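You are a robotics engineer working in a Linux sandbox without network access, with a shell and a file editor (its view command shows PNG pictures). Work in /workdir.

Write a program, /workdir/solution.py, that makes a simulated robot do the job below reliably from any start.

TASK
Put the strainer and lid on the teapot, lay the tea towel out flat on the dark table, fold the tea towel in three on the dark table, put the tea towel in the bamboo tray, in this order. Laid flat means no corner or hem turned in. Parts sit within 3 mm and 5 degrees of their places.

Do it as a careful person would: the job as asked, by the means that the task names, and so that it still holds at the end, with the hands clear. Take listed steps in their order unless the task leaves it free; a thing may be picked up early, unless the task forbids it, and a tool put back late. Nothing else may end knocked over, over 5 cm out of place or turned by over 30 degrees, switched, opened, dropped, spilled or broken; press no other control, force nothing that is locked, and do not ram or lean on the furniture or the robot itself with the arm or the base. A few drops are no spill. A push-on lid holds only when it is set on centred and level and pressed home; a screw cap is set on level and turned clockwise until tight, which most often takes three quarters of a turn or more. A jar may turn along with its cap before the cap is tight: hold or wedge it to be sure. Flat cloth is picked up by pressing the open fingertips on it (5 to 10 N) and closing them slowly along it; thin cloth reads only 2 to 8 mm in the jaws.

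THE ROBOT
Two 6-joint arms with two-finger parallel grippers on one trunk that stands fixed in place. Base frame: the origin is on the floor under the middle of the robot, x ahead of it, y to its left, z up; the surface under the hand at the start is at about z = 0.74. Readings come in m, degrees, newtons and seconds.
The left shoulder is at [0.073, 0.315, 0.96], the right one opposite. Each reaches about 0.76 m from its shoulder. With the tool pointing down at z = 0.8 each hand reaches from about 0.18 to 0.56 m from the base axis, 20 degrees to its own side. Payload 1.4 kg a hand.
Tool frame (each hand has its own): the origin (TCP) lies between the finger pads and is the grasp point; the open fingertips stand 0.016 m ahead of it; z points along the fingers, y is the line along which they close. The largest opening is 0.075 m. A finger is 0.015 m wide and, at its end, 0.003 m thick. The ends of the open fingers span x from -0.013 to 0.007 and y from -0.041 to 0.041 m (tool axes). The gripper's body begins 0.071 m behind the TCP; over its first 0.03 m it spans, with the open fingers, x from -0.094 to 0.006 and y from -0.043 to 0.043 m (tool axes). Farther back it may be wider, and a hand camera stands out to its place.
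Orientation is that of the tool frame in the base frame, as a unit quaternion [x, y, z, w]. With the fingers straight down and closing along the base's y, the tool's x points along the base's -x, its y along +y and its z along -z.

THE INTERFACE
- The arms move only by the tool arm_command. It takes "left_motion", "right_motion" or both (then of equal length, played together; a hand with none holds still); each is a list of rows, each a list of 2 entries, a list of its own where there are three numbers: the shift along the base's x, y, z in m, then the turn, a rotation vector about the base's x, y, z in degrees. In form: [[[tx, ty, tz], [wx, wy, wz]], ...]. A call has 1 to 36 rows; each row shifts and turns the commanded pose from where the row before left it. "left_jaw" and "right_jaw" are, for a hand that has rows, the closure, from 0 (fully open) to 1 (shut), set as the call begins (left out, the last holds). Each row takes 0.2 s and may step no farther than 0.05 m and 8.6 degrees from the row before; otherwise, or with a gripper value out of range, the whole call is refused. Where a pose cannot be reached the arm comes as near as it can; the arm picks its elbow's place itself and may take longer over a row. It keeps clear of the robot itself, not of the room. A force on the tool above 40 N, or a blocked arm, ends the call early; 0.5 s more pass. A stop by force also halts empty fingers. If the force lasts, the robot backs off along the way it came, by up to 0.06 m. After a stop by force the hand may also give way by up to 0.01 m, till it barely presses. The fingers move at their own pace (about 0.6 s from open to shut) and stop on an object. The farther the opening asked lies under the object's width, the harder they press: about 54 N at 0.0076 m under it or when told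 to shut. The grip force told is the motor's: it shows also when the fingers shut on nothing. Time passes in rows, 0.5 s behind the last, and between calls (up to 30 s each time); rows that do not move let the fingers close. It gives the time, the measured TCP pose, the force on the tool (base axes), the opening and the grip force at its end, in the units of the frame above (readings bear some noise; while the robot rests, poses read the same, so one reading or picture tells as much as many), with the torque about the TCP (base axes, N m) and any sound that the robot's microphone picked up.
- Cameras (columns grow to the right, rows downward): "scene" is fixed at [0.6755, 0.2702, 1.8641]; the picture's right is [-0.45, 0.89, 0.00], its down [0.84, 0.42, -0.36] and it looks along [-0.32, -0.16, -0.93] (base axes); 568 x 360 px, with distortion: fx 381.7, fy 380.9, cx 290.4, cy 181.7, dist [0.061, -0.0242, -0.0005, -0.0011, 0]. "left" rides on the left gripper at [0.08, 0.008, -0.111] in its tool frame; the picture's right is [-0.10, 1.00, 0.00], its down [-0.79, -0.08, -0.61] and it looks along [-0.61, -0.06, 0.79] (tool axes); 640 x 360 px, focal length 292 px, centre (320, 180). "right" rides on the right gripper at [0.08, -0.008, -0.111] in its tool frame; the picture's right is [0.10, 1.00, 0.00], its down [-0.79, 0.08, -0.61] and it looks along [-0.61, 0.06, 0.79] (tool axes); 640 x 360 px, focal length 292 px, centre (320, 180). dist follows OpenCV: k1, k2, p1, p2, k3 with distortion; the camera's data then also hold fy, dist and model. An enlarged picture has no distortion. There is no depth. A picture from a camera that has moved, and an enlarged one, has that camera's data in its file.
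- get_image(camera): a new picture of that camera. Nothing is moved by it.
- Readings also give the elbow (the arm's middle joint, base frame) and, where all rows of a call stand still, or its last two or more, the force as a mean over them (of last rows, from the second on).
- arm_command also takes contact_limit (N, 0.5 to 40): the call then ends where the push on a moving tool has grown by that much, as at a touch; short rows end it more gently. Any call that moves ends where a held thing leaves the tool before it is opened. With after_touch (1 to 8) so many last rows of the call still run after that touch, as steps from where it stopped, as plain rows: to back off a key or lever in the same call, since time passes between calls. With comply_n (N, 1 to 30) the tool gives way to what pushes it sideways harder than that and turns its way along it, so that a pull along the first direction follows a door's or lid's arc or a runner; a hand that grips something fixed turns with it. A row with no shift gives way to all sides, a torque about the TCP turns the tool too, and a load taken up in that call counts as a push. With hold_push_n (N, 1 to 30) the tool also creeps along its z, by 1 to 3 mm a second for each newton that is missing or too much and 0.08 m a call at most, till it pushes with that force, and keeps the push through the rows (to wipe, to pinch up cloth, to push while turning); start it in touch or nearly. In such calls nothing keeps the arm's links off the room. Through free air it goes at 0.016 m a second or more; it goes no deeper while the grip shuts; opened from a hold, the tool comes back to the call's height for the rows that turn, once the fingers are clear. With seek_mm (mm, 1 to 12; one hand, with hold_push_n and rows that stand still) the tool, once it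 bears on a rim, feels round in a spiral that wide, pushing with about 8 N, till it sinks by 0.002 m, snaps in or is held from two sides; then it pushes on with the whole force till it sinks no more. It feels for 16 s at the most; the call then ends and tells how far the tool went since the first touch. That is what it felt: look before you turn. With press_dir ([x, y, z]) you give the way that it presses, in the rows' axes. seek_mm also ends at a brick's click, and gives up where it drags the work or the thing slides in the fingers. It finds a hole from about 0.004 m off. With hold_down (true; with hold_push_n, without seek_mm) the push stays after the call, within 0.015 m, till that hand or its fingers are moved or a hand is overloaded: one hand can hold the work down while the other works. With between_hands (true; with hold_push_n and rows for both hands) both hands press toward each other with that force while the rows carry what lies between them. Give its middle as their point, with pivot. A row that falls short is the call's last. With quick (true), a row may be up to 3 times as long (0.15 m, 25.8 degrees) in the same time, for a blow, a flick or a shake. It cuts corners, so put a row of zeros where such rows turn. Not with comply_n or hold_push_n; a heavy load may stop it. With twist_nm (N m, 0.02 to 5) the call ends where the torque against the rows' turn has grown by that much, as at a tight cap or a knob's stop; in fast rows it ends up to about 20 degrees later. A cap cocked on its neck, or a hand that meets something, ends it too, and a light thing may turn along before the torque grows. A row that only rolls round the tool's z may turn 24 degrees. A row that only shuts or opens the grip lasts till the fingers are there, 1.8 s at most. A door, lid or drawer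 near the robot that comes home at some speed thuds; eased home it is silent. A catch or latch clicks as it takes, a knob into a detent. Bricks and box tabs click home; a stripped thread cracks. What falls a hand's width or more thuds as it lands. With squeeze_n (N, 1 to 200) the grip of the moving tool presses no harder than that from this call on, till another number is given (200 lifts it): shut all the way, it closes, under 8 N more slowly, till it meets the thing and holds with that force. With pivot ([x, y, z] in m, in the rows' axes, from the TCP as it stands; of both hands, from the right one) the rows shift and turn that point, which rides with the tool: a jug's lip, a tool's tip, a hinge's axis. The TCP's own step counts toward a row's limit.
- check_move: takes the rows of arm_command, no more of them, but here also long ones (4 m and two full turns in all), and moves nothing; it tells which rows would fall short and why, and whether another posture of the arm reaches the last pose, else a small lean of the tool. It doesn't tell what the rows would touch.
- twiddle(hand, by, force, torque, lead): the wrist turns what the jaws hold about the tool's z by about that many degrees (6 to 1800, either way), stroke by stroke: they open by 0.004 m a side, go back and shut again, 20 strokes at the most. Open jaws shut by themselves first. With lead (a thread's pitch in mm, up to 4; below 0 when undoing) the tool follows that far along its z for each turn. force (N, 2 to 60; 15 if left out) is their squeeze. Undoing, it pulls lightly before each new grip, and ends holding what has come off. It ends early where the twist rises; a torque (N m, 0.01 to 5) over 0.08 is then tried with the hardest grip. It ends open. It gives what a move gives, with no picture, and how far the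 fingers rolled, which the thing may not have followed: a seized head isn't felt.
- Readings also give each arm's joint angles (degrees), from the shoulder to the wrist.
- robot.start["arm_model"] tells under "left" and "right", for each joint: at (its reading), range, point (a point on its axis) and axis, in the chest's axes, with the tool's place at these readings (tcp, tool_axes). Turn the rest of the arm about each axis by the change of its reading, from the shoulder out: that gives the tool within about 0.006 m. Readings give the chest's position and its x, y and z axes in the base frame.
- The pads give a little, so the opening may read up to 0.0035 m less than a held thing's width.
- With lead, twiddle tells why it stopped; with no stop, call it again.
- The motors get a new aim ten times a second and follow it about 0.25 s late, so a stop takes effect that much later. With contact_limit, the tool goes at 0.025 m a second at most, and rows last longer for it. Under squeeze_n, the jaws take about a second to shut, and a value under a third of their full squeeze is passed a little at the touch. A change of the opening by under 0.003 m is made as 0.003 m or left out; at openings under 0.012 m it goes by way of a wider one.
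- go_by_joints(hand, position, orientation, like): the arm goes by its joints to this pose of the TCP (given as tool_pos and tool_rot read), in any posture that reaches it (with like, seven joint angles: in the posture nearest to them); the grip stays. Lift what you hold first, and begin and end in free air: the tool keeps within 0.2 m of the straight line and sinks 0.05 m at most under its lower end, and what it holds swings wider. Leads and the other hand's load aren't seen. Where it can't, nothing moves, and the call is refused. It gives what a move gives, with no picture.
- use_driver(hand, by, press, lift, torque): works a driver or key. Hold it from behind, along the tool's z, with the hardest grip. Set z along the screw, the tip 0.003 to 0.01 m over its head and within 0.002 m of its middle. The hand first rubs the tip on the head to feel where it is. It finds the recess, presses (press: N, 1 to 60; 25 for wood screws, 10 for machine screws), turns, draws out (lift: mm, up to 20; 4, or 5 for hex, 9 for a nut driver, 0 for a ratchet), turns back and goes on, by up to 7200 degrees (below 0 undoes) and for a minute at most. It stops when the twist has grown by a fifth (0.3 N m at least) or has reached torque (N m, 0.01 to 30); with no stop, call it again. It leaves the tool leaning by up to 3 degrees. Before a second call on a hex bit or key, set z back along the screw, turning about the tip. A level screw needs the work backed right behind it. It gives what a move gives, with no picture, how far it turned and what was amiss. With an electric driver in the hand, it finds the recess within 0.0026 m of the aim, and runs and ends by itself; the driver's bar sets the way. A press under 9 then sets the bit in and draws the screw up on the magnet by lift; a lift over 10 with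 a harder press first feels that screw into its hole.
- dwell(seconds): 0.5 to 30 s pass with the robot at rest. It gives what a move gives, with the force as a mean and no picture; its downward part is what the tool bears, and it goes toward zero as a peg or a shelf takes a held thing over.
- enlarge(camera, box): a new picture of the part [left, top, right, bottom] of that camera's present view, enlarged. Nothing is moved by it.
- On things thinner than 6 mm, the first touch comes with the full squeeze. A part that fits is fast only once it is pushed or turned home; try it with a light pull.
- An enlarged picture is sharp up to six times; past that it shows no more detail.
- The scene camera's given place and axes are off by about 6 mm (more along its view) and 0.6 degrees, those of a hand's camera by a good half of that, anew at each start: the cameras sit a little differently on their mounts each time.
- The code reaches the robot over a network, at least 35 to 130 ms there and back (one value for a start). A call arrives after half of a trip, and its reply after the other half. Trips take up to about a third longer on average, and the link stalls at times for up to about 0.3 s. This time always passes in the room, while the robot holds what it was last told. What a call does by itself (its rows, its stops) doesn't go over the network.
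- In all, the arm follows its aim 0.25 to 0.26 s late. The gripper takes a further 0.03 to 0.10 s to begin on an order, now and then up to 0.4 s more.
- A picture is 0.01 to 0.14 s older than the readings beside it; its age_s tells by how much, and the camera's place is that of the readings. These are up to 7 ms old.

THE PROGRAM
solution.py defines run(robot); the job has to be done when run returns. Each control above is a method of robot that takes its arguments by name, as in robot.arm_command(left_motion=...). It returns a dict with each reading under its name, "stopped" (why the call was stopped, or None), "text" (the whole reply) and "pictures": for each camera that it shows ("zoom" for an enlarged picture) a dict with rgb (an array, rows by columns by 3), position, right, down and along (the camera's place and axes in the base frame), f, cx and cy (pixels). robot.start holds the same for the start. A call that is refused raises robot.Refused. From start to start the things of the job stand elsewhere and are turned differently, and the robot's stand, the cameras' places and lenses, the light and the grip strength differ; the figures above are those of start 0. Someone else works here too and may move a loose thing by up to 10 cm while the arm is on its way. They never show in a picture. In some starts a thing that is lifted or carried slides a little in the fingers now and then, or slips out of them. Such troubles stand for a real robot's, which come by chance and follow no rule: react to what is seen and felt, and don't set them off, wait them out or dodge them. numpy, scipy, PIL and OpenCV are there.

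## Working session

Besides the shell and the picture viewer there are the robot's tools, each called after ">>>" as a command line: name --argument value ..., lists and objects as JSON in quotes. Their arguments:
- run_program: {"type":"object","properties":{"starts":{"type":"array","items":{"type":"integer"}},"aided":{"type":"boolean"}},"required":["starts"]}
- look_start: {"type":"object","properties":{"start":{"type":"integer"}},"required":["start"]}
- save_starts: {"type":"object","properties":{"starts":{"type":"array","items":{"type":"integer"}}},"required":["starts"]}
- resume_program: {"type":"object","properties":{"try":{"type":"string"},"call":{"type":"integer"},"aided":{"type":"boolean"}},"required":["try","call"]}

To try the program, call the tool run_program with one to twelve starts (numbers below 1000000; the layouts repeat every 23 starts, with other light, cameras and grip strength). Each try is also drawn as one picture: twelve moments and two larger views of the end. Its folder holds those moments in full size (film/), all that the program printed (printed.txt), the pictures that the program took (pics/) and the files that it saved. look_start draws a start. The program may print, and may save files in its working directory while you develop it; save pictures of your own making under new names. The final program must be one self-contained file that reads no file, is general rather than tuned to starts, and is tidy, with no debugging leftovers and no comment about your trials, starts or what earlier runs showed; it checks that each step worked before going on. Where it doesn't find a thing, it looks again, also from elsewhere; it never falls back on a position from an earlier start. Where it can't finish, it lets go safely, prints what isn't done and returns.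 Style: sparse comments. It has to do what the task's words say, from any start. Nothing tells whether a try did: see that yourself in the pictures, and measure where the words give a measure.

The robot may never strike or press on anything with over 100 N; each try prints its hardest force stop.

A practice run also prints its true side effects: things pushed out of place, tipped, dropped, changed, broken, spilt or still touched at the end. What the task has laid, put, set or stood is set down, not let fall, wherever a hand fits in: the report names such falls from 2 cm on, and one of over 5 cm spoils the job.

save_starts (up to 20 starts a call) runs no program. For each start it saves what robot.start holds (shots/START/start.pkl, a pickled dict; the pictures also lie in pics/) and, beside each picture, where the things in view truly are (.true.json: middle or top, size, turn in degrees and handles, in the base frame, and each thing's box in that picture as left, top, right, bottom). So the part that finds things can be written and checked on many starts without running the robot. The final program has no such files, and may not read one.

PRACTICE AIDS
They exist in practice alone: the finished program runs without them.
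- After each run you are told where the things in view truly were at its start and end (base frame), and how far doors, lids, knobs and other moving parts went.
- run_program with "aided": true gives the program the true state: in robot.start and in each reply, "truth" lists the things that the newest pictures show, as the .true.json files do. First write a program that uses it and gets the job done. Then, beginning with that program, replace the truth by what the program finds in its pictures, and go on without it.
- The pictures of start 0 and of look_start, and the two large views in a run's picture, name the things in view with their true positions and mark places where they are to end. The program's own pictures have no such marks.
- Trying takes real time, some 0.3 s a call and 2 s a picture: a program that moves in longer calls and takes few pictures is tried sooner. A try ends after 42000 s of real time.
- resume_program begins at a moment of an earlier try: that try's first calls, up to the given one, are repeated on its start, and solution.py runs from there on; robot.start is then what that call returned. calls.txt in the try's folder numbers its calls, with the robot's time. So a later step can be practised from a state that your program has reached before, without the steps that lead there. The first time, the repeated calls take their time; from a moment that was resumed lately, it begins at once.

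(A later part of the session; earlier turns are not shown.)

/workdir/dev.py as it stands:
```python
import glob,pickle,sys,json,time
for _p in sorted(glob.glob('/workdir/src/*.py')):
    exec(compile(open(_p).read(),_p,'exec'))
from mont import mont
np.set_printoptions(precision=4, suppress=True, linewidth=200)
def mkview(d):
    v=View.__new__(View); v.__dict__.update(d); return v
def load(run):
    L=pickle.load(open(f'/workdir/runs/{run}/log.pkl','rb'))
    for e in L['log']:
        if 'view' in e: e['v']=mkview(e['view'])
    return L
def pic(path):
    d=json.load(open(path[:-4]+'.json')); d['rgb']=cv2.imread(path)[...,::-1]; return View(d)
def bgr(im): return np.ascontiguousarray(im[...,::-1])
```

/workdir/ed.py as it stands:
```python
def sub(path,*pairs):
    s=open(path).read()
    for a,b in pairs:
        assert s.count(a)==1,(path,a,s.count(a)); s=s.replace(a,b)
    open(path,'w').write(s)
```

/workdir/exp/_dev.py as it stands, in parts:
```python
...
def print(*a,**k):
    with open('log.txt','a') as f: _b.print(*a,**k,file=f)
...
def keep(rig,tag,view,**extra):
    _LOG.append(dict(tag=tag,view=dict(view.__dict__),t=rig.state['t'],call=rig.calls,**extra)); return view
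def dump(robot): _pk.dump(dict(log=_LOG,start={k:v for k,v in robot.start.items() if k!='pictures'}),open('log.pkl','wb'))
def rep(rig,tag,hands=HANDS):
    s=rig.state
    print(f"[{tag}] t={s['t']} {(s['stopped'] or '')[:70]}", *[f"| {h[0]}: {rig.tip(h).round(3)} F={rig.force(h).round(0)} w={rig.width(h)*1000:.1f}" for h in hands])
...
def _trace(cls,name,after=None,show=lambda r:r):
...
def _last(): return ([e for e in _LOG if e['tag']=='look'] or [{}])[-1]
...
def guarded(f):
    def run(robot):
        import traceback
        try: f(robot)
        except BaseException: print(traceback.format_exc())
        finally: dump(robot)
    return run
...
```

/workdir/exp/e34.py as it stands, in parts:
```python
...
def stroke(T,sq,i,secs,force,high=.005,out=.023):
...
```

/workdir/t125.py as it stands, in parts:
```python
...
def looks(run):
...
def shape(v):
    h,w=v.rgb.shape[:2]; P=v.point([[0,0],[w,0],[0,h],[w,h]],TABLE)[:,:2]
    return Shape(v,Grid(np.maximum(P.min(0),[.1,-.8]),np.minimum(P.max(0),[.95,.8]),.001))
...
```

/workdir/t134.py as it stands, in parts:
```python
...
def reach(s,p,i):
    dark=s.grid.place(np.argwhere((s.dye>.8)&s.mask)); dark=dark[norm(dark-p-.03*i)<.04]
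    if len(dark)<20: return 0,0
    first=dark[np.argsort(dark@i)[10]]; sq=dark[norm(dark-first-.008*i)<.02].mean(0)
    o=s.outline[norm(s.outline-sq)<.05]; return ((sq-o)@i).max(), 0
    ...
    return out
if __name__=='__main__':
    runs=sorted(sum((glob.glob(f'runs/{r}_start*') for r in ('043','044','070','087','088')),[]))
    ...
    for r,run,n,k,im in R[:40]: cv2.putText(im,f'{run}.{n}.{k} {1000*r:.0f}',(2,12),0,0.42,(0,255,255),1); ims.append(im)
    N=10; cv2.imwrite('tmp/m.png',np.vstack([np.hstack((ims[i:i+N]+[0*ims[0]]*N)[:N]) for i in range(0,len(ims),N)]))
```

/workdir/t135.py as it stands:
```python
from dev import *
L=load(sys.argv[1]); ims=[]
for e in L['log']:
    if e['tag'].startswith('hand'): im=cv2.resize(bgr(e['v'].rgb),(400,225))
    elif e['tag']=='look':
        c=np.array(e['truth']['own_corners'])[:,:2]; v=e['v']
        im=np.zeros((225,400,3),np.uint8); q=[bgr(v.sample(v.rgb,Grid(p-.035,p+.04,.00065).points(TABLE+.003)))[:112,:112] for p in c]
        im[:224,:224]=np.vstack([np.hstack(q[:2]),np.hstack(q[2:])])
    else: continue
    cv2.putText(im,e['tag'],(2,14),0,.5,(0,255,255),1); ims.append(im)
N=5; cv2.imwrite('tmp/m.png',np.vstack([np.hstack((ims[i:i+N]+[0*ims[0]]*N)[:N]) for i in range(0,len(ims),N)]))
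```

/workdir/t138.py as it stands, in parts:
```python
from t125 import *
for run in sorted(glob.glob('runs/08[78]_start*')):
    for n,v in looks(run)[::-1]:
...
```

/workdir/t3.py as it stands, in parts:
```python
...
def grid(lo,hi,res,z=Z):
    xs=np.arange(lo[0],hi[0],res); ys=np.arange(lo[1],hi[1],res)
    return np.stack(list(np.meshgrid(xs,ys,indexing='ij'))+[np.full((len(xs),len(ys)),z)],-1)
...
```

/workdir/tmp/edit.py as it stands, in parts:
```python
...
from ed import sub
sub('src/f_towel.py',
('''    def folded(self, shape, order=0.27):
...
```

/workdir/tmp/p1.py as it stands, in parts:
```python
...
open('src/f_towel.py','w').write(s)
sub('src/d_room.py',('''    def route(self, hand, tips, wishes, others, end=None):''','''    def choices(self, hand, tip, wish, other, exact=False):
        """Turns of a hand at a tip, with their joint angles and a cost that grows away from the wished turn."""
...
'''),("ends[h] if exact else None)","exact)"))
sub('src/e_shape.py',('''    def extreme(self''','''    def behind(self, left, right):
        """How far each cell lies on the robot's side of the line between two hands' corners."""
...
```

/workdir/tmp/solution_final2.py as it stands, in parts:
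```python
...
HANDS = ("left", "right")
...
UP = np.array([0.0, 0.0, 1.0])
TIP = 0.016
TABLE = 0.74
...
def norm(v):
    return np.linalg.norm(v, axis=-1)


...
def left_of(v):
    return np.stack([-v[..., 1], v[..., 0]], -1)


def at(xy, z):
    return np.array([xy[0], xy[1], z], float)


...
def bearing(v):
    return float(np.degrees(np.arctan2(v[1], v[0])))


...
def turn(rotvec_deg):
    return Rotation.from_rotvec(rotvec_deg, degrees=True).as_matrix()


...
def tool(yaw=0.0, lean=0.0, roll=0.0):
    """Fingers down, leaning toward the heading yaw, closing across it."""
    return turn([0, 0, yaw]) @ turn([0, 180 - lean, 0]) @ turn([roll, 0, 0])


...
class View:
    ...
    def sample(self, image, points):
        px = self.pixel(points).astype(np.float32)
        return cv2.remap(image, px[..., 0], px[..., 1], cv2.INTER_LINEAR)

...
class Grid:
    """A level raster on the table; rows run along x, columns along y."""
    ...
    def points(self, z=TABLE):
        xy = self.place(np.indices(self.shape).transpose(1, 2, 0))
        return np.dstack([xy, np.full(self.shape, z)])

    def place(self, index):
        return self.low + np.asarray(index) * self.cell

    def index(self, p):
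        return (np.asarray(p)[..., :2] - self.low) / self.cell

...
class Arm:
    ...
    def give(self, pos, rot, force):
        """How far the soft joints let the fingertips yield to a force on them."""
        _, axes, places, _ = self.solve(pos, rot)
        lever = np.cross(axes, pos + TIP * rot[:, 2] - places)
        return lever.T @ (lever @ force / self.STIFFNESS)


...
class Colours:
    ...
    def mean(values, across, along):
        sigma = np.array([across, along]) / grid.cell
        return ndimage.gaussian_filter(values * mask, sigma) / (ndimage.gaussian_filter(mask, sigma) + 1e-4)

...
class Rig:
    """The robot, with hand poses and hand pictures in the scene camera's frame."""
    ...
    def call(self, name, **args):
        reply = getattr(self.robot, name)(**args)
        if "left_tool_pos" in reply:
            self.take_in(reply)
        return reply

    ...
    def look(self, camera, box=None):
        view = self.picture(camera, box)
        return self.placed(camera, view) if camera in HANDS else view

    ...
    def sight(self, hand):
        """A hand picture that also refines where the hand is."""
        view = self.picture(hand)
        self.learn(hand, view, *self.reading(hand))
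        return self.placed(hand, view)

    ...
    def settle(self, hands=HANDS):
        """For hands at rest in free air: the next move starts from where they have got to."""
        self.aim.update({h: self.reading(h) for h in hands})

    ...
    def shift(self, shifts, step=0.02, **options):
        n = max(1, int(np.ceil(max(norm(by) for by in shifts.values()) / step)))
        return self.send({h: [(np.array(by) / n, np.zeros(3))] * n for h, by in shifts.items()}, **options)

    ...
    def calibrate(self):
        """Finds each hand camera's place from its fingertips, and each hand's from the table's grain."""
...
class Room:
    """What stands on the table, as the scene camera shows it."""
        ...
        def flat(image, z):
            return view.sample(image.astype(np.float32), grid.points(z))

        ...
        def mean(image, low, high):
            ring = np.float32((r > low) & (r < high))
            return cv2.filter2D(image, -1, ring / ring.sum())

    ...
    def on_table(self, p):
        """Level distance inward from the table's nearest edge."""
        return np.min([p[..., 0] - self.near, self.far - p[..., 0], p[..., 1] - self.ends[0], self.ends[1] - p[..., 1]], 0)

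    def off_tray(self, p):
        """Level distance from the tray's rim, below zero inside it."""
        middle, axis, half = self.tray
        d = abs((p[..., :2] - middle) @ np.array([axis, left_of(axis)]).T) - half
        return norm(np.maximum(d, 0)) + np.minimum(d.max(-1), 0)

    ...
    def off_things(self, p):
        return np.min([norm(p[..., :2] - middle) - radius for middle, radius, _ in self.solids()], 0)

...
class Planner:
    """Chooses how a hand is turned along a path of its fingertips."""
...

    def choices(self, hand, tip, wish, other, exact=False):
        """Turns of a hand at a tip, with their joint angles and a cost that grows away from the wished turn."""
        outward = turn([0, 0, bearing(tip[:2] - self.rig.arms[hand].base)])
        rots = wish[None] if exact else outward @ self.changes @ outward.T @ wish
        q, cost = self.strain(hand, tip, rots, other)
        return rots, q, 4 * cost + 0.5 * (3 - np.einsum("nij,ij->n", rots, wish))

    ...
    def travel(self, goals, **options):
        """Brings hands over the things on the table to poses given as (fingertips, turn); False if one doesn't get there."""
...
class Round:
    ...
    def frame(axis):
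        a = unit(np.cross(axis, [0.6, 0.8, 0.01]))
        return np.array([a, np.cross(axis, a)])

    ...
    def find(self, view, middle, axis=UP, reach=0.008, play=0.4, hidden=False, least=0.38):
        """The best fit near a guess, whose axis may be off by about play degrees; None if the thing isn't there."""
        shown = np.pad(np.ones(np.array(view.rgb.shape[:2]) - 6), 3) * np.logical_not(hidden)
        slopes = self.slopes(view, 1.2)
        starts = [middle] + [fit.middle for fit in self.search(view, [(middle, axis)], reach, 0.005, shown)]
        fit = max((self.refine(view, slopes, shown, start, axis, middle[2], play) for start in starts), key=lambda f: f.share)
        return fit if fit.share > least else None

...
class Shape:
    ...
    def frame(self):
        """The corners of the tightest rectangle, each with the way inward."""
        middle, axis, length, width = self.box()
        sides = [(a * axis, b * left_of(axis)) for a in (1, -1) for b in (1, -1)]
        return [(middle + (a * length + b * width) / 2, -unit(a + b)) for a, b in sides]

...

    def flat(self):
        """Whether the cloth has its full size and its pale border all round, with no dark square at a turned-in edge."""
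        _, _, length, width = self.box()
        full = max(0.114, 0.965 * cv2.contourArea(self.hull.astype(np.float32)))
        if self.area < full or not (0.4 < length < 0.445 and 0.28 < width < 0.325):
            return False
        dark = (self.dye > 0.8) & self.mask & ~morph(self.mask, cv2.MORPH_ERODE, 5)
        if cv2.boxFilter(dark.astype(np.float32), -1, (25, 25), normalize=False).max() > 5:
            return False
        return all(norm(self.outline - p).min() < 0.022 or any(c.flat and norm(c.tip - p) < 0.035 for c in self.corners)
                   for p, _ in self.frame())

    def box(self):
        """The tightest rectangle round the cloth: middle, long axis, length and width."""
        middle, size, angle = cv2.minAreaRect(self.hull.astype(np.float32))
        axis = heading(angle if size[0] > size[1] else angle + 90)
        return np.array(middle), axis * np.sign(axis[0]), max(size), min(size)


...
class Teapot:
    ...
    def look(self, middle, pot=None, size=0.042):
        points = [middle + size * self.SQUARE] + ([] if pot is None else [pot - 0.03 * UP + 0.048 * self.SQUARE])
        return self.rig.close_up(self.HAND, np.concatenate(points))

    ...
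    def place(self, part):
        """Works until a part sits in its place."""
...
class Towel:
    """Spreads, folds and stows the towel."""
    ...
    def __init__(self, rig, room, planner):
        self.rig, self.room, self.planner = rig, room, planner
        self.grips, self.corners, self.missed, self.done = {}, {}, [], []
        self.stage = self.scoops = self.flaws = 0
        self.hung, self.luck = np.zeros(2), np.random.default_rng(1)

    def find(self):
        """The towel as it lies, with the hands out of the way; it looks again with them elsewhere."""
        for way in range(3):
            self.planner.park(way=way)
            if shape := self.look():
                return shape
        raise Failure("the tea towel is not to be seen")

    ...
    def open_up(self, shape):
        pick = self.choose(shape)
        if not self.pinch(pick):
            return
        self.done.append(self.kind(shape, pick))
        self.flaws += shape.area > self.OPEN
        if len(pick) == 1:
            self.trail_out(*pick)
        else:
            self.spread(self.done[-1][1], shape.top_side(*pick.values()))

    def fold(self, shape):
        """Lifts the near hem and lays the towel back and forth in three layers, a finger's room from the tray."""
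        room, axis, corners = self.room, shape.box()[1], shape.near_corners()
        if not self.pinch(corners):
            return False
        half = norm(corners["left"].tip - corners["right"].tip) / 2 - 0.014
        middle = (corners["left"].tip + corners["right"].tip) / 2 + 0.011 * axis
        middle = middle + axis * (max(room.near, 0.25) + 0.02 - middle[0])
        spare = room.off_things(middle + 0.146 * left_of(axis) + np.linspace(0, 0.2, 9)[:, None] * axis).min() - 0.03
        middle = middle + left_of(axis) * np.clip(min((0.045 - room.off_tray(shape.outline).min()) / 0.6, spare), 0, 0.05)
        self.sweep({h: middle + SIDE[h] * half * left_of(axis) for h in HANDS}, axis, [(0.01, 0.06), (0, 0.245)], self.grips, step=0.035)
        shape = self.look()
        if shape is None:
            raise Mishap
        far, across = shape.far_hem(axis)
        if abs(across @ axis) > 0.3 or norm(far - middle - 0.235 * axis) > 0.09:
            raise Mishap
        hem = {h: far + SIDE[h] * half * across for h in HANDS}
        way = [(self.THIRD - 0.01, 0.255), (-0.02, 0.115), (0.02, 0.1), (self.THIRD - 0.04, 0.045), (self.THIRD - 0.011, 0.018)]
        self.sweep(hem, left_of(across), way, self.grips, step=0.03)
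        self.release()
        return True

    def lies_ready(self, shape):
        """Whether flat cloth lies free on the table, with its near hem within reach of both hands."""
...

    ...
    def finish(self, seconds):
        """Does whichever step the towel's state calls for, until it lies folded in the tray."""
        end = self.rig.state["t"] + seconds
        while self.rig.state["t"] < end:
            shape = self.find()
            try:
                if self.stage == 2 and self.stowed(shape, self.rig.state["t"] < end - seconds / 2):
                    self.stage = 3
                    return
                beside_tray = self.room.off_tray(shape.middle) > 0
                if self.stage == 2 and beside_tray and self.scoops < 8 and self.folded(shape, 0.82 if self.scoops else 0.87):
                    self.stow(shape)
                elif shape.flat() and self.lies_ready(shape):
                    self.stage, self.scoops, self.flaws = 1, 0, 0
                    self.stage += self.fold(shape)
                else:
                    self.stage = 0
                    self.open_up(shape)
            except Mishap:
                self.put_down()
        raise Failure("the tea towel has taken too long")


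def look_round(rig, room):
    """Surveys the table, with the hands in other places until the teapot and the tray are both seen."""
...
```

```bash
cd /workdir
cat > t139.py <<'E'
# near-flat looks: call number, flat(), per-corner reach; zooms of short ones
from t134 import *
def calls(run):
    L=[l.split() for l in open(run+'/calls.txt') if l[0].isdigit()]
    return [int(l[0]) for l in L if l[3]=='enlarge']
def job(run):
    out=[]
    zs=sorted(int(os.path.basename(f).split('_')[0]) for f in glob.glob(run+'/pics/*_zoom.png')); cs=calls(run)
    for n,v in looks(run):
        s=shape(v)
        if s.area>.112 and .39<s.box()[2]<.445 and .275<s.box()[3]<.325:
            R=[]
            for k,(p,i) in enumerate(s.frame()):
                R.append((reach(s,p,i)[0],norm(s.outline-p).min(),p,bgr(v.sample(v.rgb,Grid(p+.025*i-.04,p+.025*i+.04,.0006).points(TABLE+.003)))[:132,:132].copy()))
            out.append((run[-3:],n,cs[zs.index(n)] if len(cs)==len(zs) else -1,s.flat(),R))
    return out
if __name__=='__main__':
    runs=sorted(glob.glob('runs/08[78]_start*'))
    R=sum(Pool(2).map(job,runs),[]); pickle.dump(R,open('tmp/t139.pkl','wb')); ims=[]
    for run,n,c,fl,C in R:
        bad=[k for k,x in enumerate(C) if x[0]<.0215]
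        if c<330 and (bad or not fl):
            print(run,n,c,fl,[round(1000*x[0]) for x in C],[round(1000*x[1]) for x in C],[C[k][2].round(2).tolist() for k in bad])
            for k in bad or [np.argmin([x[0] for x in C])]:
                im=C[k][3]; cv2.putText(im,f'{run}@{c}.{k} {1000*C[k][0]:.0f}',(2,12),0,0.42,(0,255,255),1); ims.append(im)
    N=9; cv2.imwrite('tmp/m.png',np.vstack([np.hstack((ims[i:i+N]+[0*ims[0]]*N)[:N]) for i in range(0,len(ims),N)]))
E
time python3 t139.py
```

```text
437 267 230 False [5, 27, 28, 29] [42, 4, 5, 5] [[0.79, 0.21]]
437 333 293 False [7, 28, 28, 28] [38, 4, 6, 4] [[0.75, 0.22]]
438 259 226 False [12, 28, 28, 10] [28, 4, 5, 26] [[0.79, 0.02], [0.34, -0.23]]
438 298 263 False [24, 28, 29, 9] [14, 2, 3, 26] [[0.36, -0.28]]
439 216 186 False [28, 27, 0, 27] [6, 16, 54, 7] [[0.33, 0.16]]
439 258 224 True [28, 29, 21, 30] [6, 9, 14, 2] [[0.32, 0.16]]
440 149 125 True [28, 20, 27, 29] [6, 12, 6, 6] [[0.8, -0.22]]
442 236 203 False [35, 12, 19, 29] [13, 34, 20, 3] [[0.74, -0.18], [0.33, 0.12]]
442 358 318 False [29, 13, 24, 28] [4, 22, 16, 7] [[0.73, -0.16]]
443 274 242 True [29, 20, 29, 28] [1, 18, 6, 4] [[0.74, -0.2]]
448 137 114 False [49, 22, 26, 27] [4, 40, 22, 6] []
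448 181 152 True [29, 20, 28, 27] [3, 15, 6, 4] [[0.76, -0.14]]
450 180 152 False [26, 14, 27, 27] [7, 34, 10, 3] [[0.76, -0.16]]
452 277 244 False [29, 13, 27, 29] [2, 28, 8, 5] [[0.79, -0.32]]
452 304 270 True [29, 19, 29, 30] [2, 17, 16, 7] [[0.78, -0.31]]
454 132 110 True [29, 29, 19, 28] [5, 14, 18, 4] [[0.35, 0.03]]
455 333 296 False [22, 28, 28, 25] [15, 4, 4, 9] []
460 209 178 False [26, 9, 24, 27] [3, 35, 14, 14] [[0.76, -0.16]]
460 346 308 False [28, 11, 27, 27] [4, 52, 8, 4] [[0.77, -0.13]]
real	0m21.729s
user	0m39.737s
sys	0m1.868s
```

View /workdir/tmp/m.png

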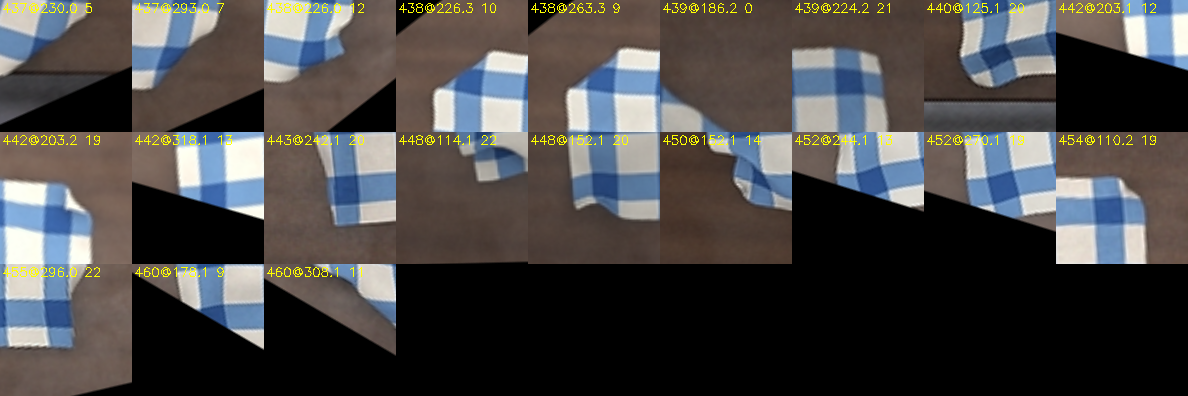

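```bash
cd /workdir; sed -n 1,110p src/a_base.py | grep -n "^def \|^class \|^[A-Z]" ; grep -n "def tool" -A8 src/a_base.py; grep -n "def give" -A12 src/a_base.py; grep -n "class Drift" -A50 src/b_see.py; cat ed.py; tail -30 runs/092_start454/log.txt | cut -c1-200
```

```text
13:HANDS = ("left", "right")
14:OTHER = {"left": "right", "right": "left"}
15:SIDE = {"left": 1, "right": -1}
16:UP = np.array([0.0, 0.0, 1.0])
17:TIP = 0.016
18:TABLE = 0.74
21:class Failure(Exception):
25:class Mishap(Exception):
29:def unit(v):
34:def norm(v):
38:def dot(a, b):
42:def left_of(v):
46:def at(xy, z):
50:def on_cloth(points):
54:def heading(deg):
58:def bearing(v):
62:def over(value, limit, scale):
67:def wrap(deg):
71:def turn(rotvec_deg):
75:def turn_of(matrix):
79:def tool(yaw=0.0, lean=0.0, roll=0.0):
84:def tilted(tilt, yaw):
88:class View:
79:def tool(yaw=0.0, lean=0.0, roll=0.0):
80-    """Fingers down, leaning toward the heading yaw, closing across it."""
81-    return turn([0, 0, yaw]) @ turn([0, 180 - lean, 0]) @ turn([roll, 0, 0])
82-
83-
84-def tilted(tilt, yaw):
85-    return at(np.sin(np.radians(tilt)) * heading(yaw), np.cos(np.radians(tilt)))
86-
87-
207:    def give(self, pos, rot, force):
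208-        """How far the soft joints let the fingertips yield to a force on them."""
209-        _, axes, places, _ = self.solve(pos, rot)
210-        lever = np.cross(axes, pos + TIP * rot[:, 2] - places)
211-        return lever.T @ (lever @ force / self.STIFFNESS)
174:class Drift:
175-    """Learns how far a hand truly is from its reading: joint offsets plus a local rest."""
176-
177-    LOCAL = np.diag([0.4, 0.4, 0.3, 2.0, 2.5, 2.0]) ** 2
178-    NOISE = np.diag([0.25, 0.25, 0.2, 1.0, 2.0, 1.0]) ** 2
179-
180-    def __init__(self, arm):
181-        self.arm = arm
182-        self.poses, self.errors, self.spreads = [], [], []
183-        self.inverse = None
184-
185-    def describe(self, pos, rot):
186-        q, axes, places, _ = self.arm.solve(pos, rot)
187-        axes = np.r_[1.8 * axes, np.diag([0.5, 0.5, 1.0])]
188-        places = np.r_[places, [[0.45, 0, TABLE]] * 3]
189-        twists = np.c_[axes, np.cross(np.radians(axes), pos - places) * 1000]
190-        return q, np.r_[twists, np.c_[np.zeros((3, 3)), np.diag([13, 13, 6])]].T
191-
192-    def kernel(self, a, b):
193-        return a[1] @ b[1].T + self.LOCAL * np.exp(-0.5 * (((a[0] - b[0]) / 25) ** 2).sum())
194-
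195-    def predict(self, pos, rot):
196-        here = self.describe(pos, rot)
197-        spread = self.kernel(here, here) + self.NOISE
198-        if not self.poses:
199-            return np.zeros(6), spread
200-        k = np.hstack([self.kernel(here, other) for other in self.poses])
201-        return k @ self.inverse @ np.concatenate(self.errors), spread - k @ self.inverse @ k.T
202-
203-    def add(self, pos, rot, error, spread):
204-        self.poses.append(self.describe(pos, rot))
205-        self.errors.append(error)
206-        self.spreads.append(spread + self.NOISE)
207-        k = np.block([[self.kernel(a, b) for b in self.poses] for a in self.poses])
208-        self.inverse = np.linalg.inv(k + linalg.block_diag(*self.spreads))
def sub(path,*pairs):
    s=open(path).read()
    for a,b in pairs:
        assert s.count(a)==1,(path,a,s.count(a)); s=s.replace(a,b)
    open(path,'w').write(s)
    truth [[0.766, 0.047, 0.742], [0.778, -0.235, 0.747], [0.362, -0.269, 0.743], [0.36, 0.015, 0.752]] open 0.97 top 0.752
REACH [29, 29, 19, 29] z [2, 7, 12, 3] true reach [28, 21, 21, 32]
STROKE 0.5 6 [0.3796 0.0051] [ 0.7335 -0.6797]
[low] t=193.0  | l: [0.383 0.001 0.749] F=[-1. -0.  1.] w=3.0
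[out] t=194.6  | l: [0.361 0.024 0.742] F=[ 5. -5. -2.] w=3.0
[held] t=197.7  | l: [0.362 0.025 0.738] F=[ 2. -3. 11.] w=3.0
LOOK 1 t=206 real=65 call=36 area=0.121 box=[0.421 0.302] flat=True ready
    truth [[0.766, 0.047, 0.742], [0.778, -0.235, 0.747], [0.362, -0.269, 0.743], [0.354, 0.023, 0.751]] open 0.97 top 0.751
REACH [29, 29, 25, 29] z [2, 7, 11, 3] true reach [28, 21, 30, 32]
STROKE 3 6 [0.3792 0.0054] [ 0.7364 -0.6765]
[low] t=216.1  | l: [0.385 0.002 0.749] F=[ 1. -1.  1.] w=3.0
[out] t=217.7  | l: [0.362 0.025 0.744] F=[ 3. -4. -1.] w=3.0
[held] t=223.3  | l: [0.362 0.026 0.739] F=[ 2. -3. 11.] w=3.0
LOOK 2 t=231 real=111 call=51 area=0.121 box=[0.42  0.303] flat=True ready
    truth [[0.766, 0.047, 0.742], [0.778, -0.235, 0.747], [0.362, -0.269, 0.743], [0.353, 0.023, 0.751]] open 0.97 top 0.751
REACH [29, 29, 26, 29] z [2, 7, 11, 3] true reach [28, 21, 31, 32]
STROKE 8 6 [0.3791 0.0051] [ 0.7345 -0.6786]
[low] t=241.4  | l: [0.382 0.003 0.748] F=[-3.  3.  2.] w=3.0
[out] t=243.2  | l: [0.362 0.023 0.744] F=[ 6. -7. -3.] w=3.0
[held] t=253.8  | l: [0.362 0.024 0.739] F=[ 2. -3. 10.] w=3.0
LOOK 3 t=262 real=179 call=66 area=0.121 box=[0.419 0.304] flat=True ready
    truth [[0.766, 0.047, 0.742], [0.778, -0.235, 0.747], [0.362, -0.269, 0.743], [0.353, 0.023, 0.751]] open 0.97 top 0.751
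REACH [29, 29, 25, 29] z [2, 7, 11, 3] true reach [28, 21, 31, 32]
STROKE 20 6 [0.379  0.0053] [ 0.7335 -0.6797]
[low] t=272.2  | l: [0.382 0.003 0.748] F=[-8.  8.  2.] w=3.0
[out] t=273.9  | l: [0.363 0.024 0.745] F=[ 5. -7. -3.] w=3.0
[held] t=296.5  | l: [0.362 0.025 0.739] F=[ 2. -3. 10.] w=3.0
LOOK 4 t=304 real=284 call=81 area=0.121 box=[0.421 0.302] flat=True ready
    truth [[0.766, 0.047, 0.742], [0.778, -0.235, 0.747], [0.362, -0.269, 0.743], [0.353, 0.023, 0.752]] open 0.97 top 0.752
REACH [29, 29, 25, 29] z [2, 7, 12, 3] true reach [28, 21, 31, 32]
```

```bash
cd /workdir; python3 - <<'E'
from ed import sub
sub('src/e_shape.py',('''    def flat(self):
        """Whether the cloth has its full size and its pale border all round, with no dark square at a turned-in edge."""
        _, _, length, width = self.box()
        full = max(0.114, 0.965 * cv2.contourArea(self.hull.astype(np.float32)))
        if self.area < full or not (0.4 < length < 0.445 and 0.28 < width < 0.325):
            return False
''','''    def full_size(self):
        _, _, length, width = self.box()
        return self.area > 0.114 and 0.4 < length < 0.445 and 0.28 < width < 0.325

    def curls(self):
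        """The dark squares, each with the way inward, of corners whose pale tip doesn't lie out beyond them."""
        dark = self.grid.place(np.argwhere((self.dye > 0.8) & self.mask))
        for p, inward in self.frame():
            near = dark[norm(dark - p - 0.03 * inward) < 0.04]
            if len(near) > 20:
                first = near[np.argsort(near @ inward)[10]]
                square = near[norm(near - first - 0.008 * inward) < 0.02].mean(0)
                if ((square - self.outline[norm(self.outline - square) < 0.05]) @ inward).max(initial=0) < 0.0215:
                    yield square, inward

    def flat(self):
        """Whether the cloth has its full size and its pale border all round, with no dark square at a turned-in edge."""
        if not self.full_size() or self.area < 0.965 * cv2.contourArea(self.hull.astype(np.float32)):
            return False
'''))
sub('src/d_room.py',('''    def choices(self, hand, tip, wish, other, exact=False):
''','''    def blade(self, hand, spots, way):
        """A turn for wiping over places with the shut fingers, broadside on if that can be; and its cost."""
        out = bearing(spots[-1] - self.rig.arms[hand].base)
        angles = np.array(list(itertools.product((-30, -15, 0, 15, 30), range(0, 61, 6), range(-180, 180, 15))))
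        rots = np.array([tool(out + side, lean) @ turn([0, 0, spin]) for side, lean, spin in angles])
        cost = (angles[:, 1] / 45) ** 2 + 2 * (1 - abs(rots[:, :2, 0] @ left_of(way)))
        for spot, z in ((spots[0], 0.06), (spots[0], 0), (spots[-1], 0)):
            q, strain = self.strain(hand, at(spot, TABLE + z), rots)
            cost = cost + 2 * strain + (q[:, 5] / 300) ** 2
        return rots[cost.argmin()], cost.min()

    def choices(self, hand, tip, wish, other, exact=False):
'''))
sub('src/f_towel.py',('''    def fold(self, shape):
''','''    def stroke(self, square, inward):
        """Wipes a curled-up corner outward with shut fingers just clear of the cloth, and presses its tip down."""
        rig, room = self.rig, self.room
        line = square - np.linspace(-0.012, 0.023, 6)[:, None] * inward
        line = line[np.min([room.on_table(line), room.off_tray(line), room.off_things(line)], 0) > 0.014]
        if len(line) < 4:
            return False
        hand = min(HANDS, key=lambda h: self.reach(h, square))
        rot, cost = self.planner.blade(hand, line, inward)
        edge = rot @ [-0.002, 0, TIP] - (0.008 * abs(rot[2, 0]) + 0.004 * abs(rot[2, 1])) * UP

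        def pose(spot, z, force=0):
            pos = at(spot, z) - edge
            return pos - rig.arms[hand].give(pos, rot, force * UP), rot

        def glide(spot, z, step):
            stopped = rig.move({hand: [pose(spot, z)]}, step=step)
            rig.settle([hand])
            return stopped

        if cost > 12 or not self.planner.travel({hand: (at(line[0], self.HOVER), rot)}, jaws={hand: 0.95}):
            return False
        rig.sight(hand)
        glide(line[0], TABLE + 0.03, 0.04)
        # A touch on the cloth gives the height to keep.
        rig.move({hand: [pose(line[0], TABLE - 0.004, 3)]}, step=0.007)
        level = (rig.pos(hand) + edge)[2]
        rig.move({hand: [pose(line[0], level + 0.02)]})
        rig.settle([hand])
        if not any(glide(spot, level + 0.007, 0.007) for spot in line):
            rig.move({hand: [pose(line[-1], level - 0.006, 5)]}, step=0.005)
            rig.settle([hand])
        rig.shift({hand: 0.05 * UP})
        return True

    def smooth(self, shape):
        """Strokes the curled corners of cloth that lies open, once more if little is left; whether it did any."""
        if not shape.full_size() or self.strokes > shape.flat():
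            return False
        self.strokes += 1
        return sum(self.stroke(*curl) for curl in shape.curls()) > 0

    def fold(self, shape):
'''),('''self.stage = self.scoops = self.flaws = 0''','''self.stage = self.scoops = self.flaws = self.strokes = 0'''),
('''        self.flaws += shape.area > self.OPEN
''','''        self.flaws, self.strokes = self.flaws + (shape.area > self.OPEN), 0
'''),
('''                elif shape.flat() and self.lies_ready(shape):
''','''                elif self.smooth(shape):
                    continue
                elif shape.flat() and self.lies_ready(shape):
'''))
E
cat > exp/_iron.py <<'E'
def fresh(robot,start):
    st=_pk.load(open(f'/workdir/shots/{start}/start.pkl','rb'))
    class P:
        def __getattr__(s,n): return st if n=='start' else getattr(robot,n)
    rig=Rig(P()); rig.call('dwell',seconds=0.5); rig.settle()
    room=Room(); planner=Planner(rig,room); room.loose=set(); room.pot_top=TABLE+.1
    look_round(rig,room); rig.calibrate()
    return Towel(rig,room,planner)
def square(s,p,i):
    dark=s.grid.place(np.argwhere((s.dye>.8)&s.mask)); dark=dark[norm(dark-p-.03*i)<.04]
    if len(dark)<21: return p,0
    first=dark[np.argsort(dark@i)[10]]; sq=dark[norm(dark-first-.008*i)<.02].mean(0)
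    return sq,((sq-s.outline[norm(s.outline-sq)<.05])@i).max()
def report(s):
    R=[(*square(s,p,i),i) for p,i in s.frame()]; t=_last().get('truth')
    c=np.array(t['own_corners']) if t else np.zeros((4,3))
    print('REACH',[round(1000*r[1]) for r in R],'z',[round(1000*(c[norm(c[:,:2]-r[0]).argmin(),2]-TABLE)) for r in R],'true reach',[round(1000*(r[0]-c[norm(c[:,:2]-r[0]).argmin(),:2])@r[2]) for r in R])
_sm=Towel.smooth
def _ksm(T,s):
    if s.full_size(): report(s)
    return _sm(T,s)
Towel.smooth=_ksm
_trace(Planner,'blade',show=lambda r:(r[0][:,2].round(2),r[0][:,0].round(2),round(r[1],2)))
_st=Towel.stroke
def _kst(T,sq,i):
    rig=T.rig; mv=rig.move; n=[0]
    def move(paths,**k):
        r=mv(paths,**k); n[0]+=1; h=list(paths)[0]; rep(rig,f's{n[0]}',[h])
        if n[0] in PICS: keep(rig,f'hand{n[0]}',rig.look(h,[160,90,480,270]))
        return r
    rig.move=move; print('STROKE',sq,i)
    try: return _st(T,sq,i)
    finally: del rig.move
Towel.stroke=_kst
PICS=(5,8,10,11)
E
cat > exp/e36.py <<'E'
def _exp(robot):
    T=fresh(robot,START)
    for k in range(3):
        T.strokes=0
        if not T.smooth(T.find()): break
    else: report(T.find())
run=guarded(_exp)
E
echo "START=450" > exp/_s.py; python3 build.py exp/_iron.py exp/_s.py exp/e36.py; sed -n 148,156p runs/088_start450/calls.txt
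```

```text
148 228.9 s arm_command
149 230.1 s arm_command
150 235.6 s arm_command
151 235.7 s get_image
152 236.2 s enlarge
153 240.8 s arm_command
154 240.9 s get_image
155 241.6 s get_image
156 243.7 s arm_command
```

>>> save_starts --starts '[450,448,440,442]'

```text
shots/450: start.pkl, pics/000_scene.true.json, pics/000_right.true.json, pics/000_left.true.json
shots/448: start.pkl, pics/000_scene.true.json, pics/000_right.true.json, pics/000_left.true.json
shots/440: start.pkl, pics/000_scene.true.json, pics/000_right.true.json, pics/000_left.true.json
shots/442: start.pkl, pics/000_scene.true.json, pics/000_right.true.json, pics/000_left.true.json
```

>>> resume_program --try "runs/088_start450" --call 152 --aided true

```text
start 450: the program ran to its end; ended at 334 s after 81 calls; force stops 0; side effects: none; picture: runs/094_start450/film.png
truly, at the start (base frame, m): teapot middle [0.596, 0.303, 0.778], turned 60.0 degrees; tea strainer middle [0.336, 0.488, 0.77], turned -88.0 degrees; teapot lid middle [0.402, 0.309, 0.757], turned -52.0 degrees; tea towel middle [0.55, -0.004, 0.762], its own corners [[0.488, 0.102, 0.741], [0.487, 0.009, 0.741], [0.645, -0.101, 0.741], [0.515, -0.05, 0.754]], 19% lying open; dark table top [0.535, 0.05, 0.74], turned -90.0 degrees; towel tray top [0.46, -0.31, 0.746], turned -90.0 degrees; bamboo tray middle [0.46, -0.31, 0.751], turned -90.0 degrees
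truly, at the end (base frame, m): teapot middle [0.596, 0.303, 0.778], turned 60.0 degrees; tea strainer middle [0.595, 0.303, 0.796], turned -126.0 degrees; teapot lid middle [0.596, 0.304, 0.836], turned -57.0 degrees; tea towel middle [0.546, -0.009, 0.742], its own corners [[0.751, 0.14, 0.752], [0.715, -0.136, 0.755], [0.355, -0.17, 0.745], [0.336, 0.121, 0.745]], 95% lying open; dark table top [0.535, 0.05, 0.74], turned -90.0 degrees; towel tray top [0.46, -0.31, 0.746], turned -90.0 degrees; bamboo tray middle [0.46, -0.31, 0.751], turned -90.0 degrees
```

```bash
cd /workdir; cp tmp/solution_final2.py solution.py; d=$(ls -d runs/* | tail -1); echo $d; cut -c1-170 $d/log.txt; python3 t135.py $(basename $d)
```

```text
runs/094_start450
LOOK 0 t=255 real=586 call=21 area=0.120 box=[0.417 0.301] flat=False ready
    truth [[0.745, 0.146, 0.753], [0.729, -0.122, 0.75], [0.343, -0.164, 0.745], [0.334, 0.128, 0.745]] open 0.97 top 0.758
REACH [24, 14, 27, 27] z [13, 10, 5, 5] true reach [28, 1, 34, 27]
STROKE [ 0.7308 -0.1184] [-0.7392  0.6735]
   blade -> (array([ 0.74, -0.02, -0.67]), array([-0.31,  0.87, -0.37]), np.float64(3.55)) t 254.8
[s1] t=259.8  | r: [ 0.72  -0.112  0.859] F=[-14.  -4.   0.] w=3.0
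[s2] t=262.0  | r: [ 0.723 -0.107  0.78 ] F=[-6. -2.  2.] w=3.0
[s3] t=264.6  | r: [ 0.725 -0.107  0.743] F=[-7. -2.  6.] w=2.7
[s4] t=265.6  | r: [ 0.716 -0.11   0.746] F=[-4. -2. -3.] w=3.0
[s5] t=266.3  | r: [ 0.725 -0.108  0.758] F=[-1. -1. -0.] w=3.0
[s6] t=267.5  | r: [ 0.728 -0.111  0.756] F=[-15.  -5.   3.] w=3.0
[s7] t=268.5  | r: [ 0.731 -0.119  0.749] F=[-16.  -4.   4.] w=3.0
[s8] t=269.3  | r: [ 0.738 -0.122  0.749] F=[-9. -3.  2.] w=3.0
[s9] t=270.1  | r: [ 0.74  -0.128  0.749] F=[-16.  -4.   4.] w=3.0
[s10] t=271.1  | r: [ 0.749 -0.131  0.751] F=[13.  4. -4.] w=3.0
[s11] t=274.6  | r: [ 0.755 -0.13   0.743] F=[5. 2. 4.] w=2.5
LOOK 1 t=280 real=640 call=41 area=0.119 box=[0.418 0.303] flat=False ready
    truth [[0.748, 0.149, 0.752], [0.725, -0.124, 0.752], [0.356, -0.171, 0.745], [0.336, 0.121, 0.745]] open 0.96 top 0.762
REACH [27, 19, 27, 27] z [12, 12, 5, 5] true reach [28, 1, 35, 26]
STROKE [ 0.7256 -0.1219] [-0.7589  0.6512]
   blade -> (array([ 0.74, -0.02, -0.67]), array([-0.31,  0.87, -0.37]), np.float64(3.01)) t 280.3
[s1] t=285.6  | r: [ 0.715 -0.116  0.861] F=[6. 2. 1.] w=3.0
[s2] t=287.8  | r: [ 0.717 -0.112  0.777] F=[-7. -2.  2.] w=3.0
[s3] t=290.5  | r: [ 0.718 -0.11   0.744] F=[9. 2. 1.] w=2.7
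[s4] t=291.6  | r: [ 0.709 -0.113  0.746] F=[-9. -4.  0.] w=3.0
[s5] t=292.6  | r: [ 0.721 -0.11   0.763] F=[-5. -2.  0.] w=3.0
[s6] t=293.9  | r: [ 0.721 -0.115  0.754] F=[-3. -1.  0.] w=3.0
[s7] t=294.9  | r: [ 0.726 -0.122  0.748] F=[-15.  -4.   4.] w=3.0
[s8] t=295.9  | r: [ 0.733 -0.126  0.75 ] F=[-10.  -2.   1.] w=3.0
[s9] t=296.9  | r: [ 0.736 -0.131  0.749] F=[ 4.  1. -2.] w=3.0
[s10] t=298.1  | r: [ 0.742 -0.135  0.749] F=[-17.  -4.   4.] w=3.0
[s11] t=301.6  | r: [ 0.75  -0.133  0.743] F=[1. 0. 4.] w=2.5
LOOK 2 t=308 real=694 call=61 area=0.118 box=[0.419 0.302] flat=False ready
    truth [[0.748, 0.148, 0.752], [0.721, -0.125, 0.752], [0.356, -0.171, 0.745], [0.336, 0.121, 0.745]] open 0.96 top 0.761
REACH [26, 19, 27, 27] z [12, 12, 5, 5] true reach [27, 1, 35, 26]
STROKE [ 0.7221 -0.1223] [-0.7621  0.6474]
   blade -> (array([ 0.72,  0.17, -0.67]), array([-0.12, -0.92, -0.37]), np.float64(2.57)) t 307.5
[s1] t=313.2  | r: [ 0.714 -0.116  0.866] F=[-15.  -6.   0.] w=3.0
[s2] t=315.1  | r: [ 0.714 -0.115  0.774] F=[12.  4. -2.] w=3.0
[s3] t=317.5  | r: [ 0.716 -0.114  0.745] F=[-0.  1.  4.] w=2.7
[s4] t=318.5  | r: [ 0.708 -0.119  0.749] F=[ 1.  1. -2.] w=3.0
[s5] t=319.2  | r: [ 0.716 -0.115  0.76 ] F=[-11.  -4.   1.] w=3.0
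[s6] t=320.3  | r: [ 0.719 -0.117  0.755] F=[ 7.  4. -3.] w=3.0
[s7] t=321.3  | r: [ 0.724 -0.126  0.75 ] F=[-7. -2.  1.] w=3.0
[s8] t=322.1  | r: [ 0.728 -0.13   0.75 ] F=[-10.  -4.   2.] w=3.0
[s9] t=322.9  | r: [ 0.734 -0.134  0.752] F=[-8. -3.  2.] w=3.0
[s10] t=323.9  | r: [ 0.739 -0.138  0.75 ] F=[-8. -4.  1.] w=3.0
[s11] t=327.2  | r: [ 0.748 -0.135  0.744] F=[8. 3. 4.] w=2.5
LOOK 3 t=334 real=747 call=81 area=0.117 box=[0.418 0.302] flat=False ready
    truth [[0.751, 0.14, 0.752], [0.715, -0.136, 0.755], [0.355, -0.17, 0.745], [0.336, 0.121, 0.745]] open 0.95 top 0.759
REACH [25, 17, 27, 26] z [12, 15, 5, 5] true reach [28, 3, 35, 25]
```

View /workdir/tmp/m.png

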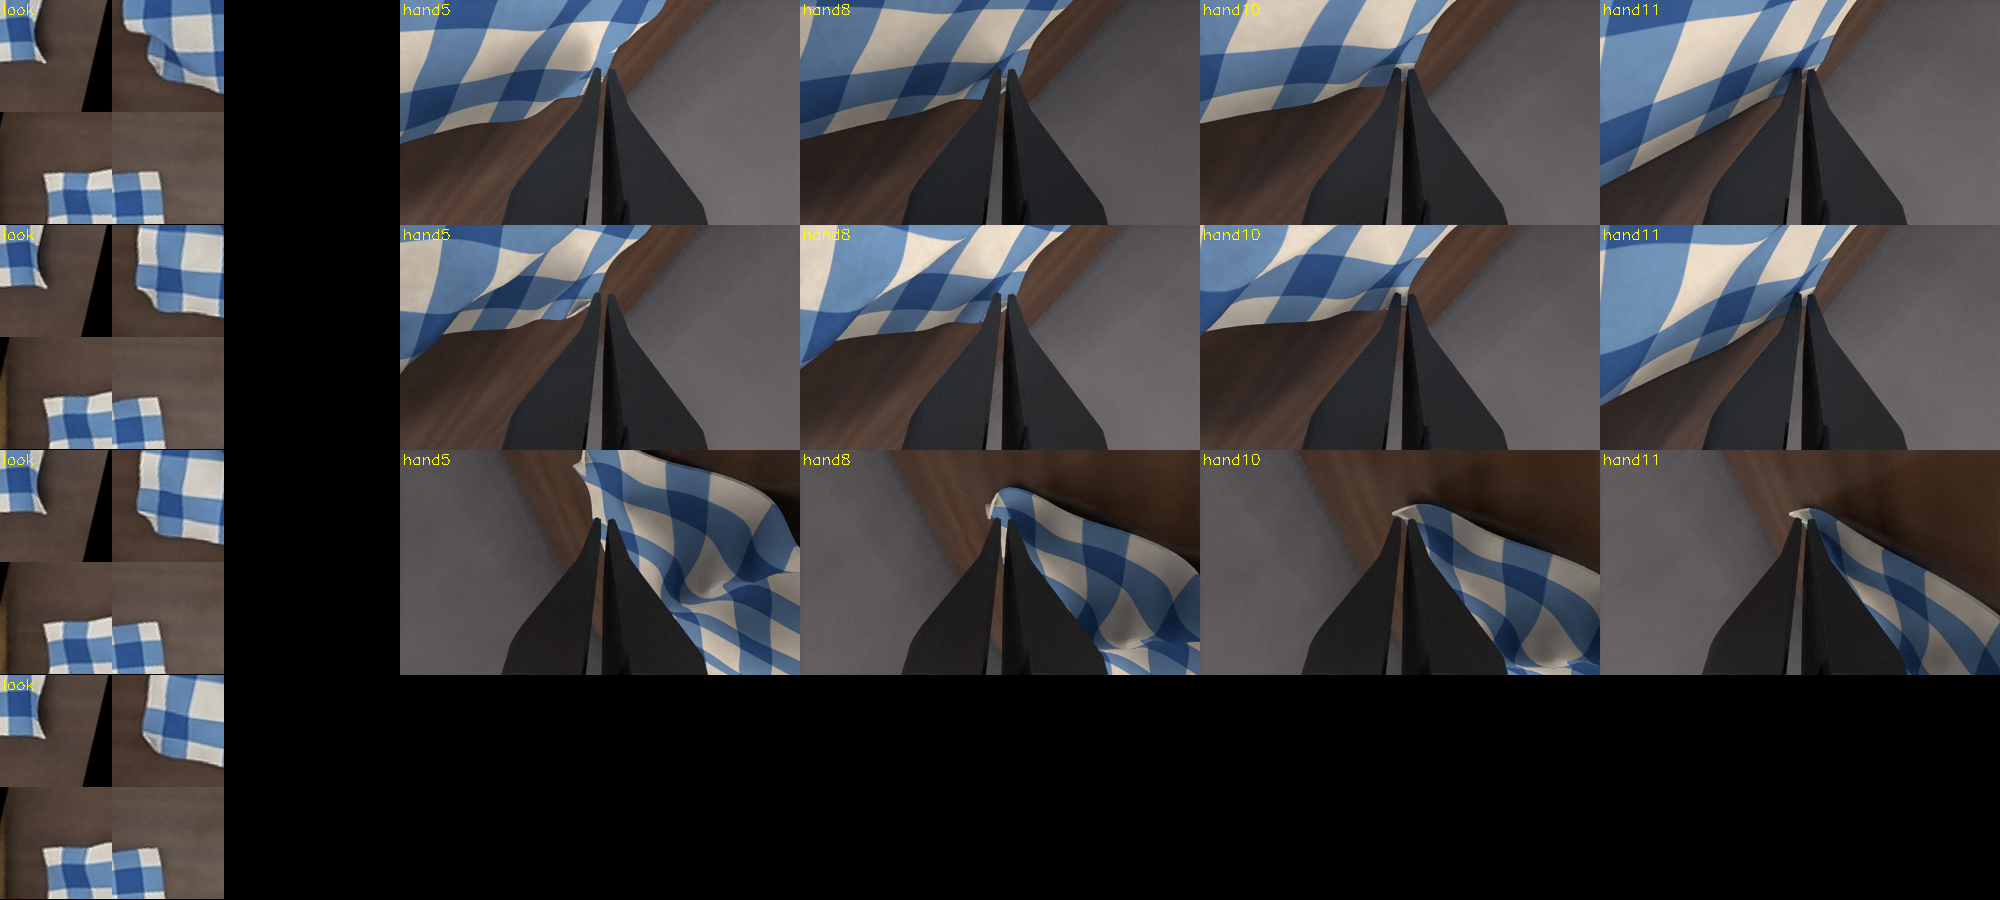

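```bash
cd /workdir; python3 - <<'E'
from ed import sub
sub('src/f_towel.py',('''        # A touch on the cloth gives the height to keep.
        rig.move({hand: [pose(line[0], TABLE - 0.004, 3)]}, step=0.007)
        level = (rig.pos(hand) + edge)[2]
        rig.move({hand: [pose(line[0], level + 0.02)]})
        rig.settle([hand])
        if not any(glide(spot, level + 0.007, 0.007) for spot in line):
            rig.move({hand: [pose(line[-1], level - 0.006, 5)]}, step=0.005)
''','''        if not any(glide(spot, z, 0.007) for spot, z in zip(line, (0.011, 0.009, 0.008, 0.007, 0.007, 0.007))):
            rig.move({hand: [pose(line[-1], -0.004, 4)]}, step=0.005)
'''),('''glide(line[0], TABLE + 0.03, 0.04)''','''glide(line[0], 0.03, 0.04)'''),('''pos = at(spot, z) - edge''','''pos = at(spot, TABLE + z) - edge'''))
sub('exp/_iron.py',('PICS=(5,8,10,11)','PICS=(3,6,8,9)'),('''    try: return _st(T,sq,i)
''','''    try:
        r=_st(T,sq,i); h=min(HANDS,key=lambda h:T.reach(h,sq)); keep(rig,'handup',rig.look(h,[160,90,480,270])); return r
'''))
sub('t135.py',('N=5','N=6'),('(400,225))','(320,180))'),('np.zeros((225,400,3)','np.zeros((180,320,3)'),('.00065','.0008'),('[:112,:112]','[:90,:90]'),('im[:224,:224]','im[:180,:180]'))
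E
echo "START=448" > exp/_s.py; python3 build.py exp/_iron.py exp/_s.py exp/e36.py
```

```text
(no output)
```

>>> resume_program --try "runs/087_start448" --call 152 --aided true

```text
start 448: the program ran to its end; ended at 283 s after 40 calls; force stops 0; side effects: none; picture: runs/095_start448/film.png
truly, at the start (base frame, m): teapot middle [0.397, 0.25, 0.778], turned 3.0 degrees; tea strainer middle [0.293, 0.459, 0.77], turned -3.0 degrees; teapot lid middle [0.384, 0.39, 0.757], turned -17.0 degrees; tea towel middle [0.471, 0.049, 0.76], its own corners [[0.47, 0.169, 0.741], [0.424, 0.092, 0.741], [0.519, -0.093, 0.741], [0.471, 0.025, 0.784]], 18% lying open; dark table top [0.535, 0.05, 0.74], turned -90.0 degrees; towel tray top [0.46, -0.31, 0.746], turned -90.0 degrees; bamboo tray middle [0.46, -0.31, 0.751], turned -90.0 degrees
truly, at the end (base frame, m): teapot middle [0.397, 0.25, 0.778], turned 3.0 degrees; tea strainer middle [0.397, 0.249, 0.796], turned -44.0 degrees; teapot lid middle [0.398, 0.249, 0.836], turned -42.0 degrees; tea towel middle [0.53, -0.003, 0.741], its own corners [[0.734, 0.151, 0.741], [0.731, -0.141, 0.755], [0.331, -0.157, 0.746], [0.319, 0.139, 0.741]], 99% lying open; dark table top [0.535, 0.05, 0.74], turned -90.0 degrees; towel tray top [0.46, -0.309, 0.746], turned -90.0 degrees; bamboo tray middle [0.46, -0.309, 0.751], turned -90.0 degrees
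```

```bash
cd /workdir; cp tmp/solution_final2.py solution.py; d=$(ls -d runs/* | tail -1); echo $d; cut -c1-150 $d/log.txt; python3 t135.py $(basename $d)
```

```text
runs/095_start448
LOOK 0 t=261 real=634 call=21 area=0.121 box=[0.416 0.298] flat=True ready
    truth [[0.731, 0.154, 0.741], [0.728, -0.135, 0.759], [0.327, -0.156, 0.746], [0.319, 0.14, 0.741]] open 0.98 top 0.759
REACH [29, 20, 28, 27] z [1, 19, 1, 6] true reach [12, 9, 42, 46]
STROKE [ 0.737 -0.112] [-0.7365  0.6764]
   blade -> (array([ 0.71, -0.21, -0.67]), array([-0.08,  0.92, -0.37]), np.float64(2.85)) t 261.0
[s1] t=265.8  | r: [ 0.729 -0.108  0.86 ] F=[14.  5. -1.] w=3.1
[s2] t=267.9  | r: [ 0.729 -0.099  0.778] F=[-0. -1.  2.] w=3.1
[s3] t=269.2  | r: [ 0.727 -0.1    0.757] F=[-11.  -6.   2.] w=3.1
[s4] t=270.4  | r: [ 0.73  -0.107  0.755] F=[12.  5. -4.] w=3.1
[s5] t=271.3  | r: [ 0.738 -0.113  0.752] F=[-8. -3.  2.] w=3.1
[s6] t=272.1  | r: [ 0.743 -0.117  0.751] F=[-17.  -4.   2.] w=3.1
[s7] t=272.9  | r: [ 0.746 -0.122  0.753] F=[-7. -2.  1.] w=3.1
[s8] t=273.9  | r: [ 0.754 -0.127  0.752] F=[-7. -2.  2.] w=3.1
[s9] t=276.7  | r: [ 0.759 -0.125  0.742] F=[-5. -2.  6.] w=2.7
LOOK 1 t=282 real=676 call=40 area=0.121 box=[0.415 0.299] flat=True ready
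    truth [[0.734, 0.151, 0.741], [0.731, -0.141, 0.755], [0.331, -0.157, 0.746], [0.319, 0.139, 0.741]] open 0.99 top 0.755
REACH [29, 26, 29, 27] z [1, 15, 1, 6] true reach [12, 14, 42, 46]
```

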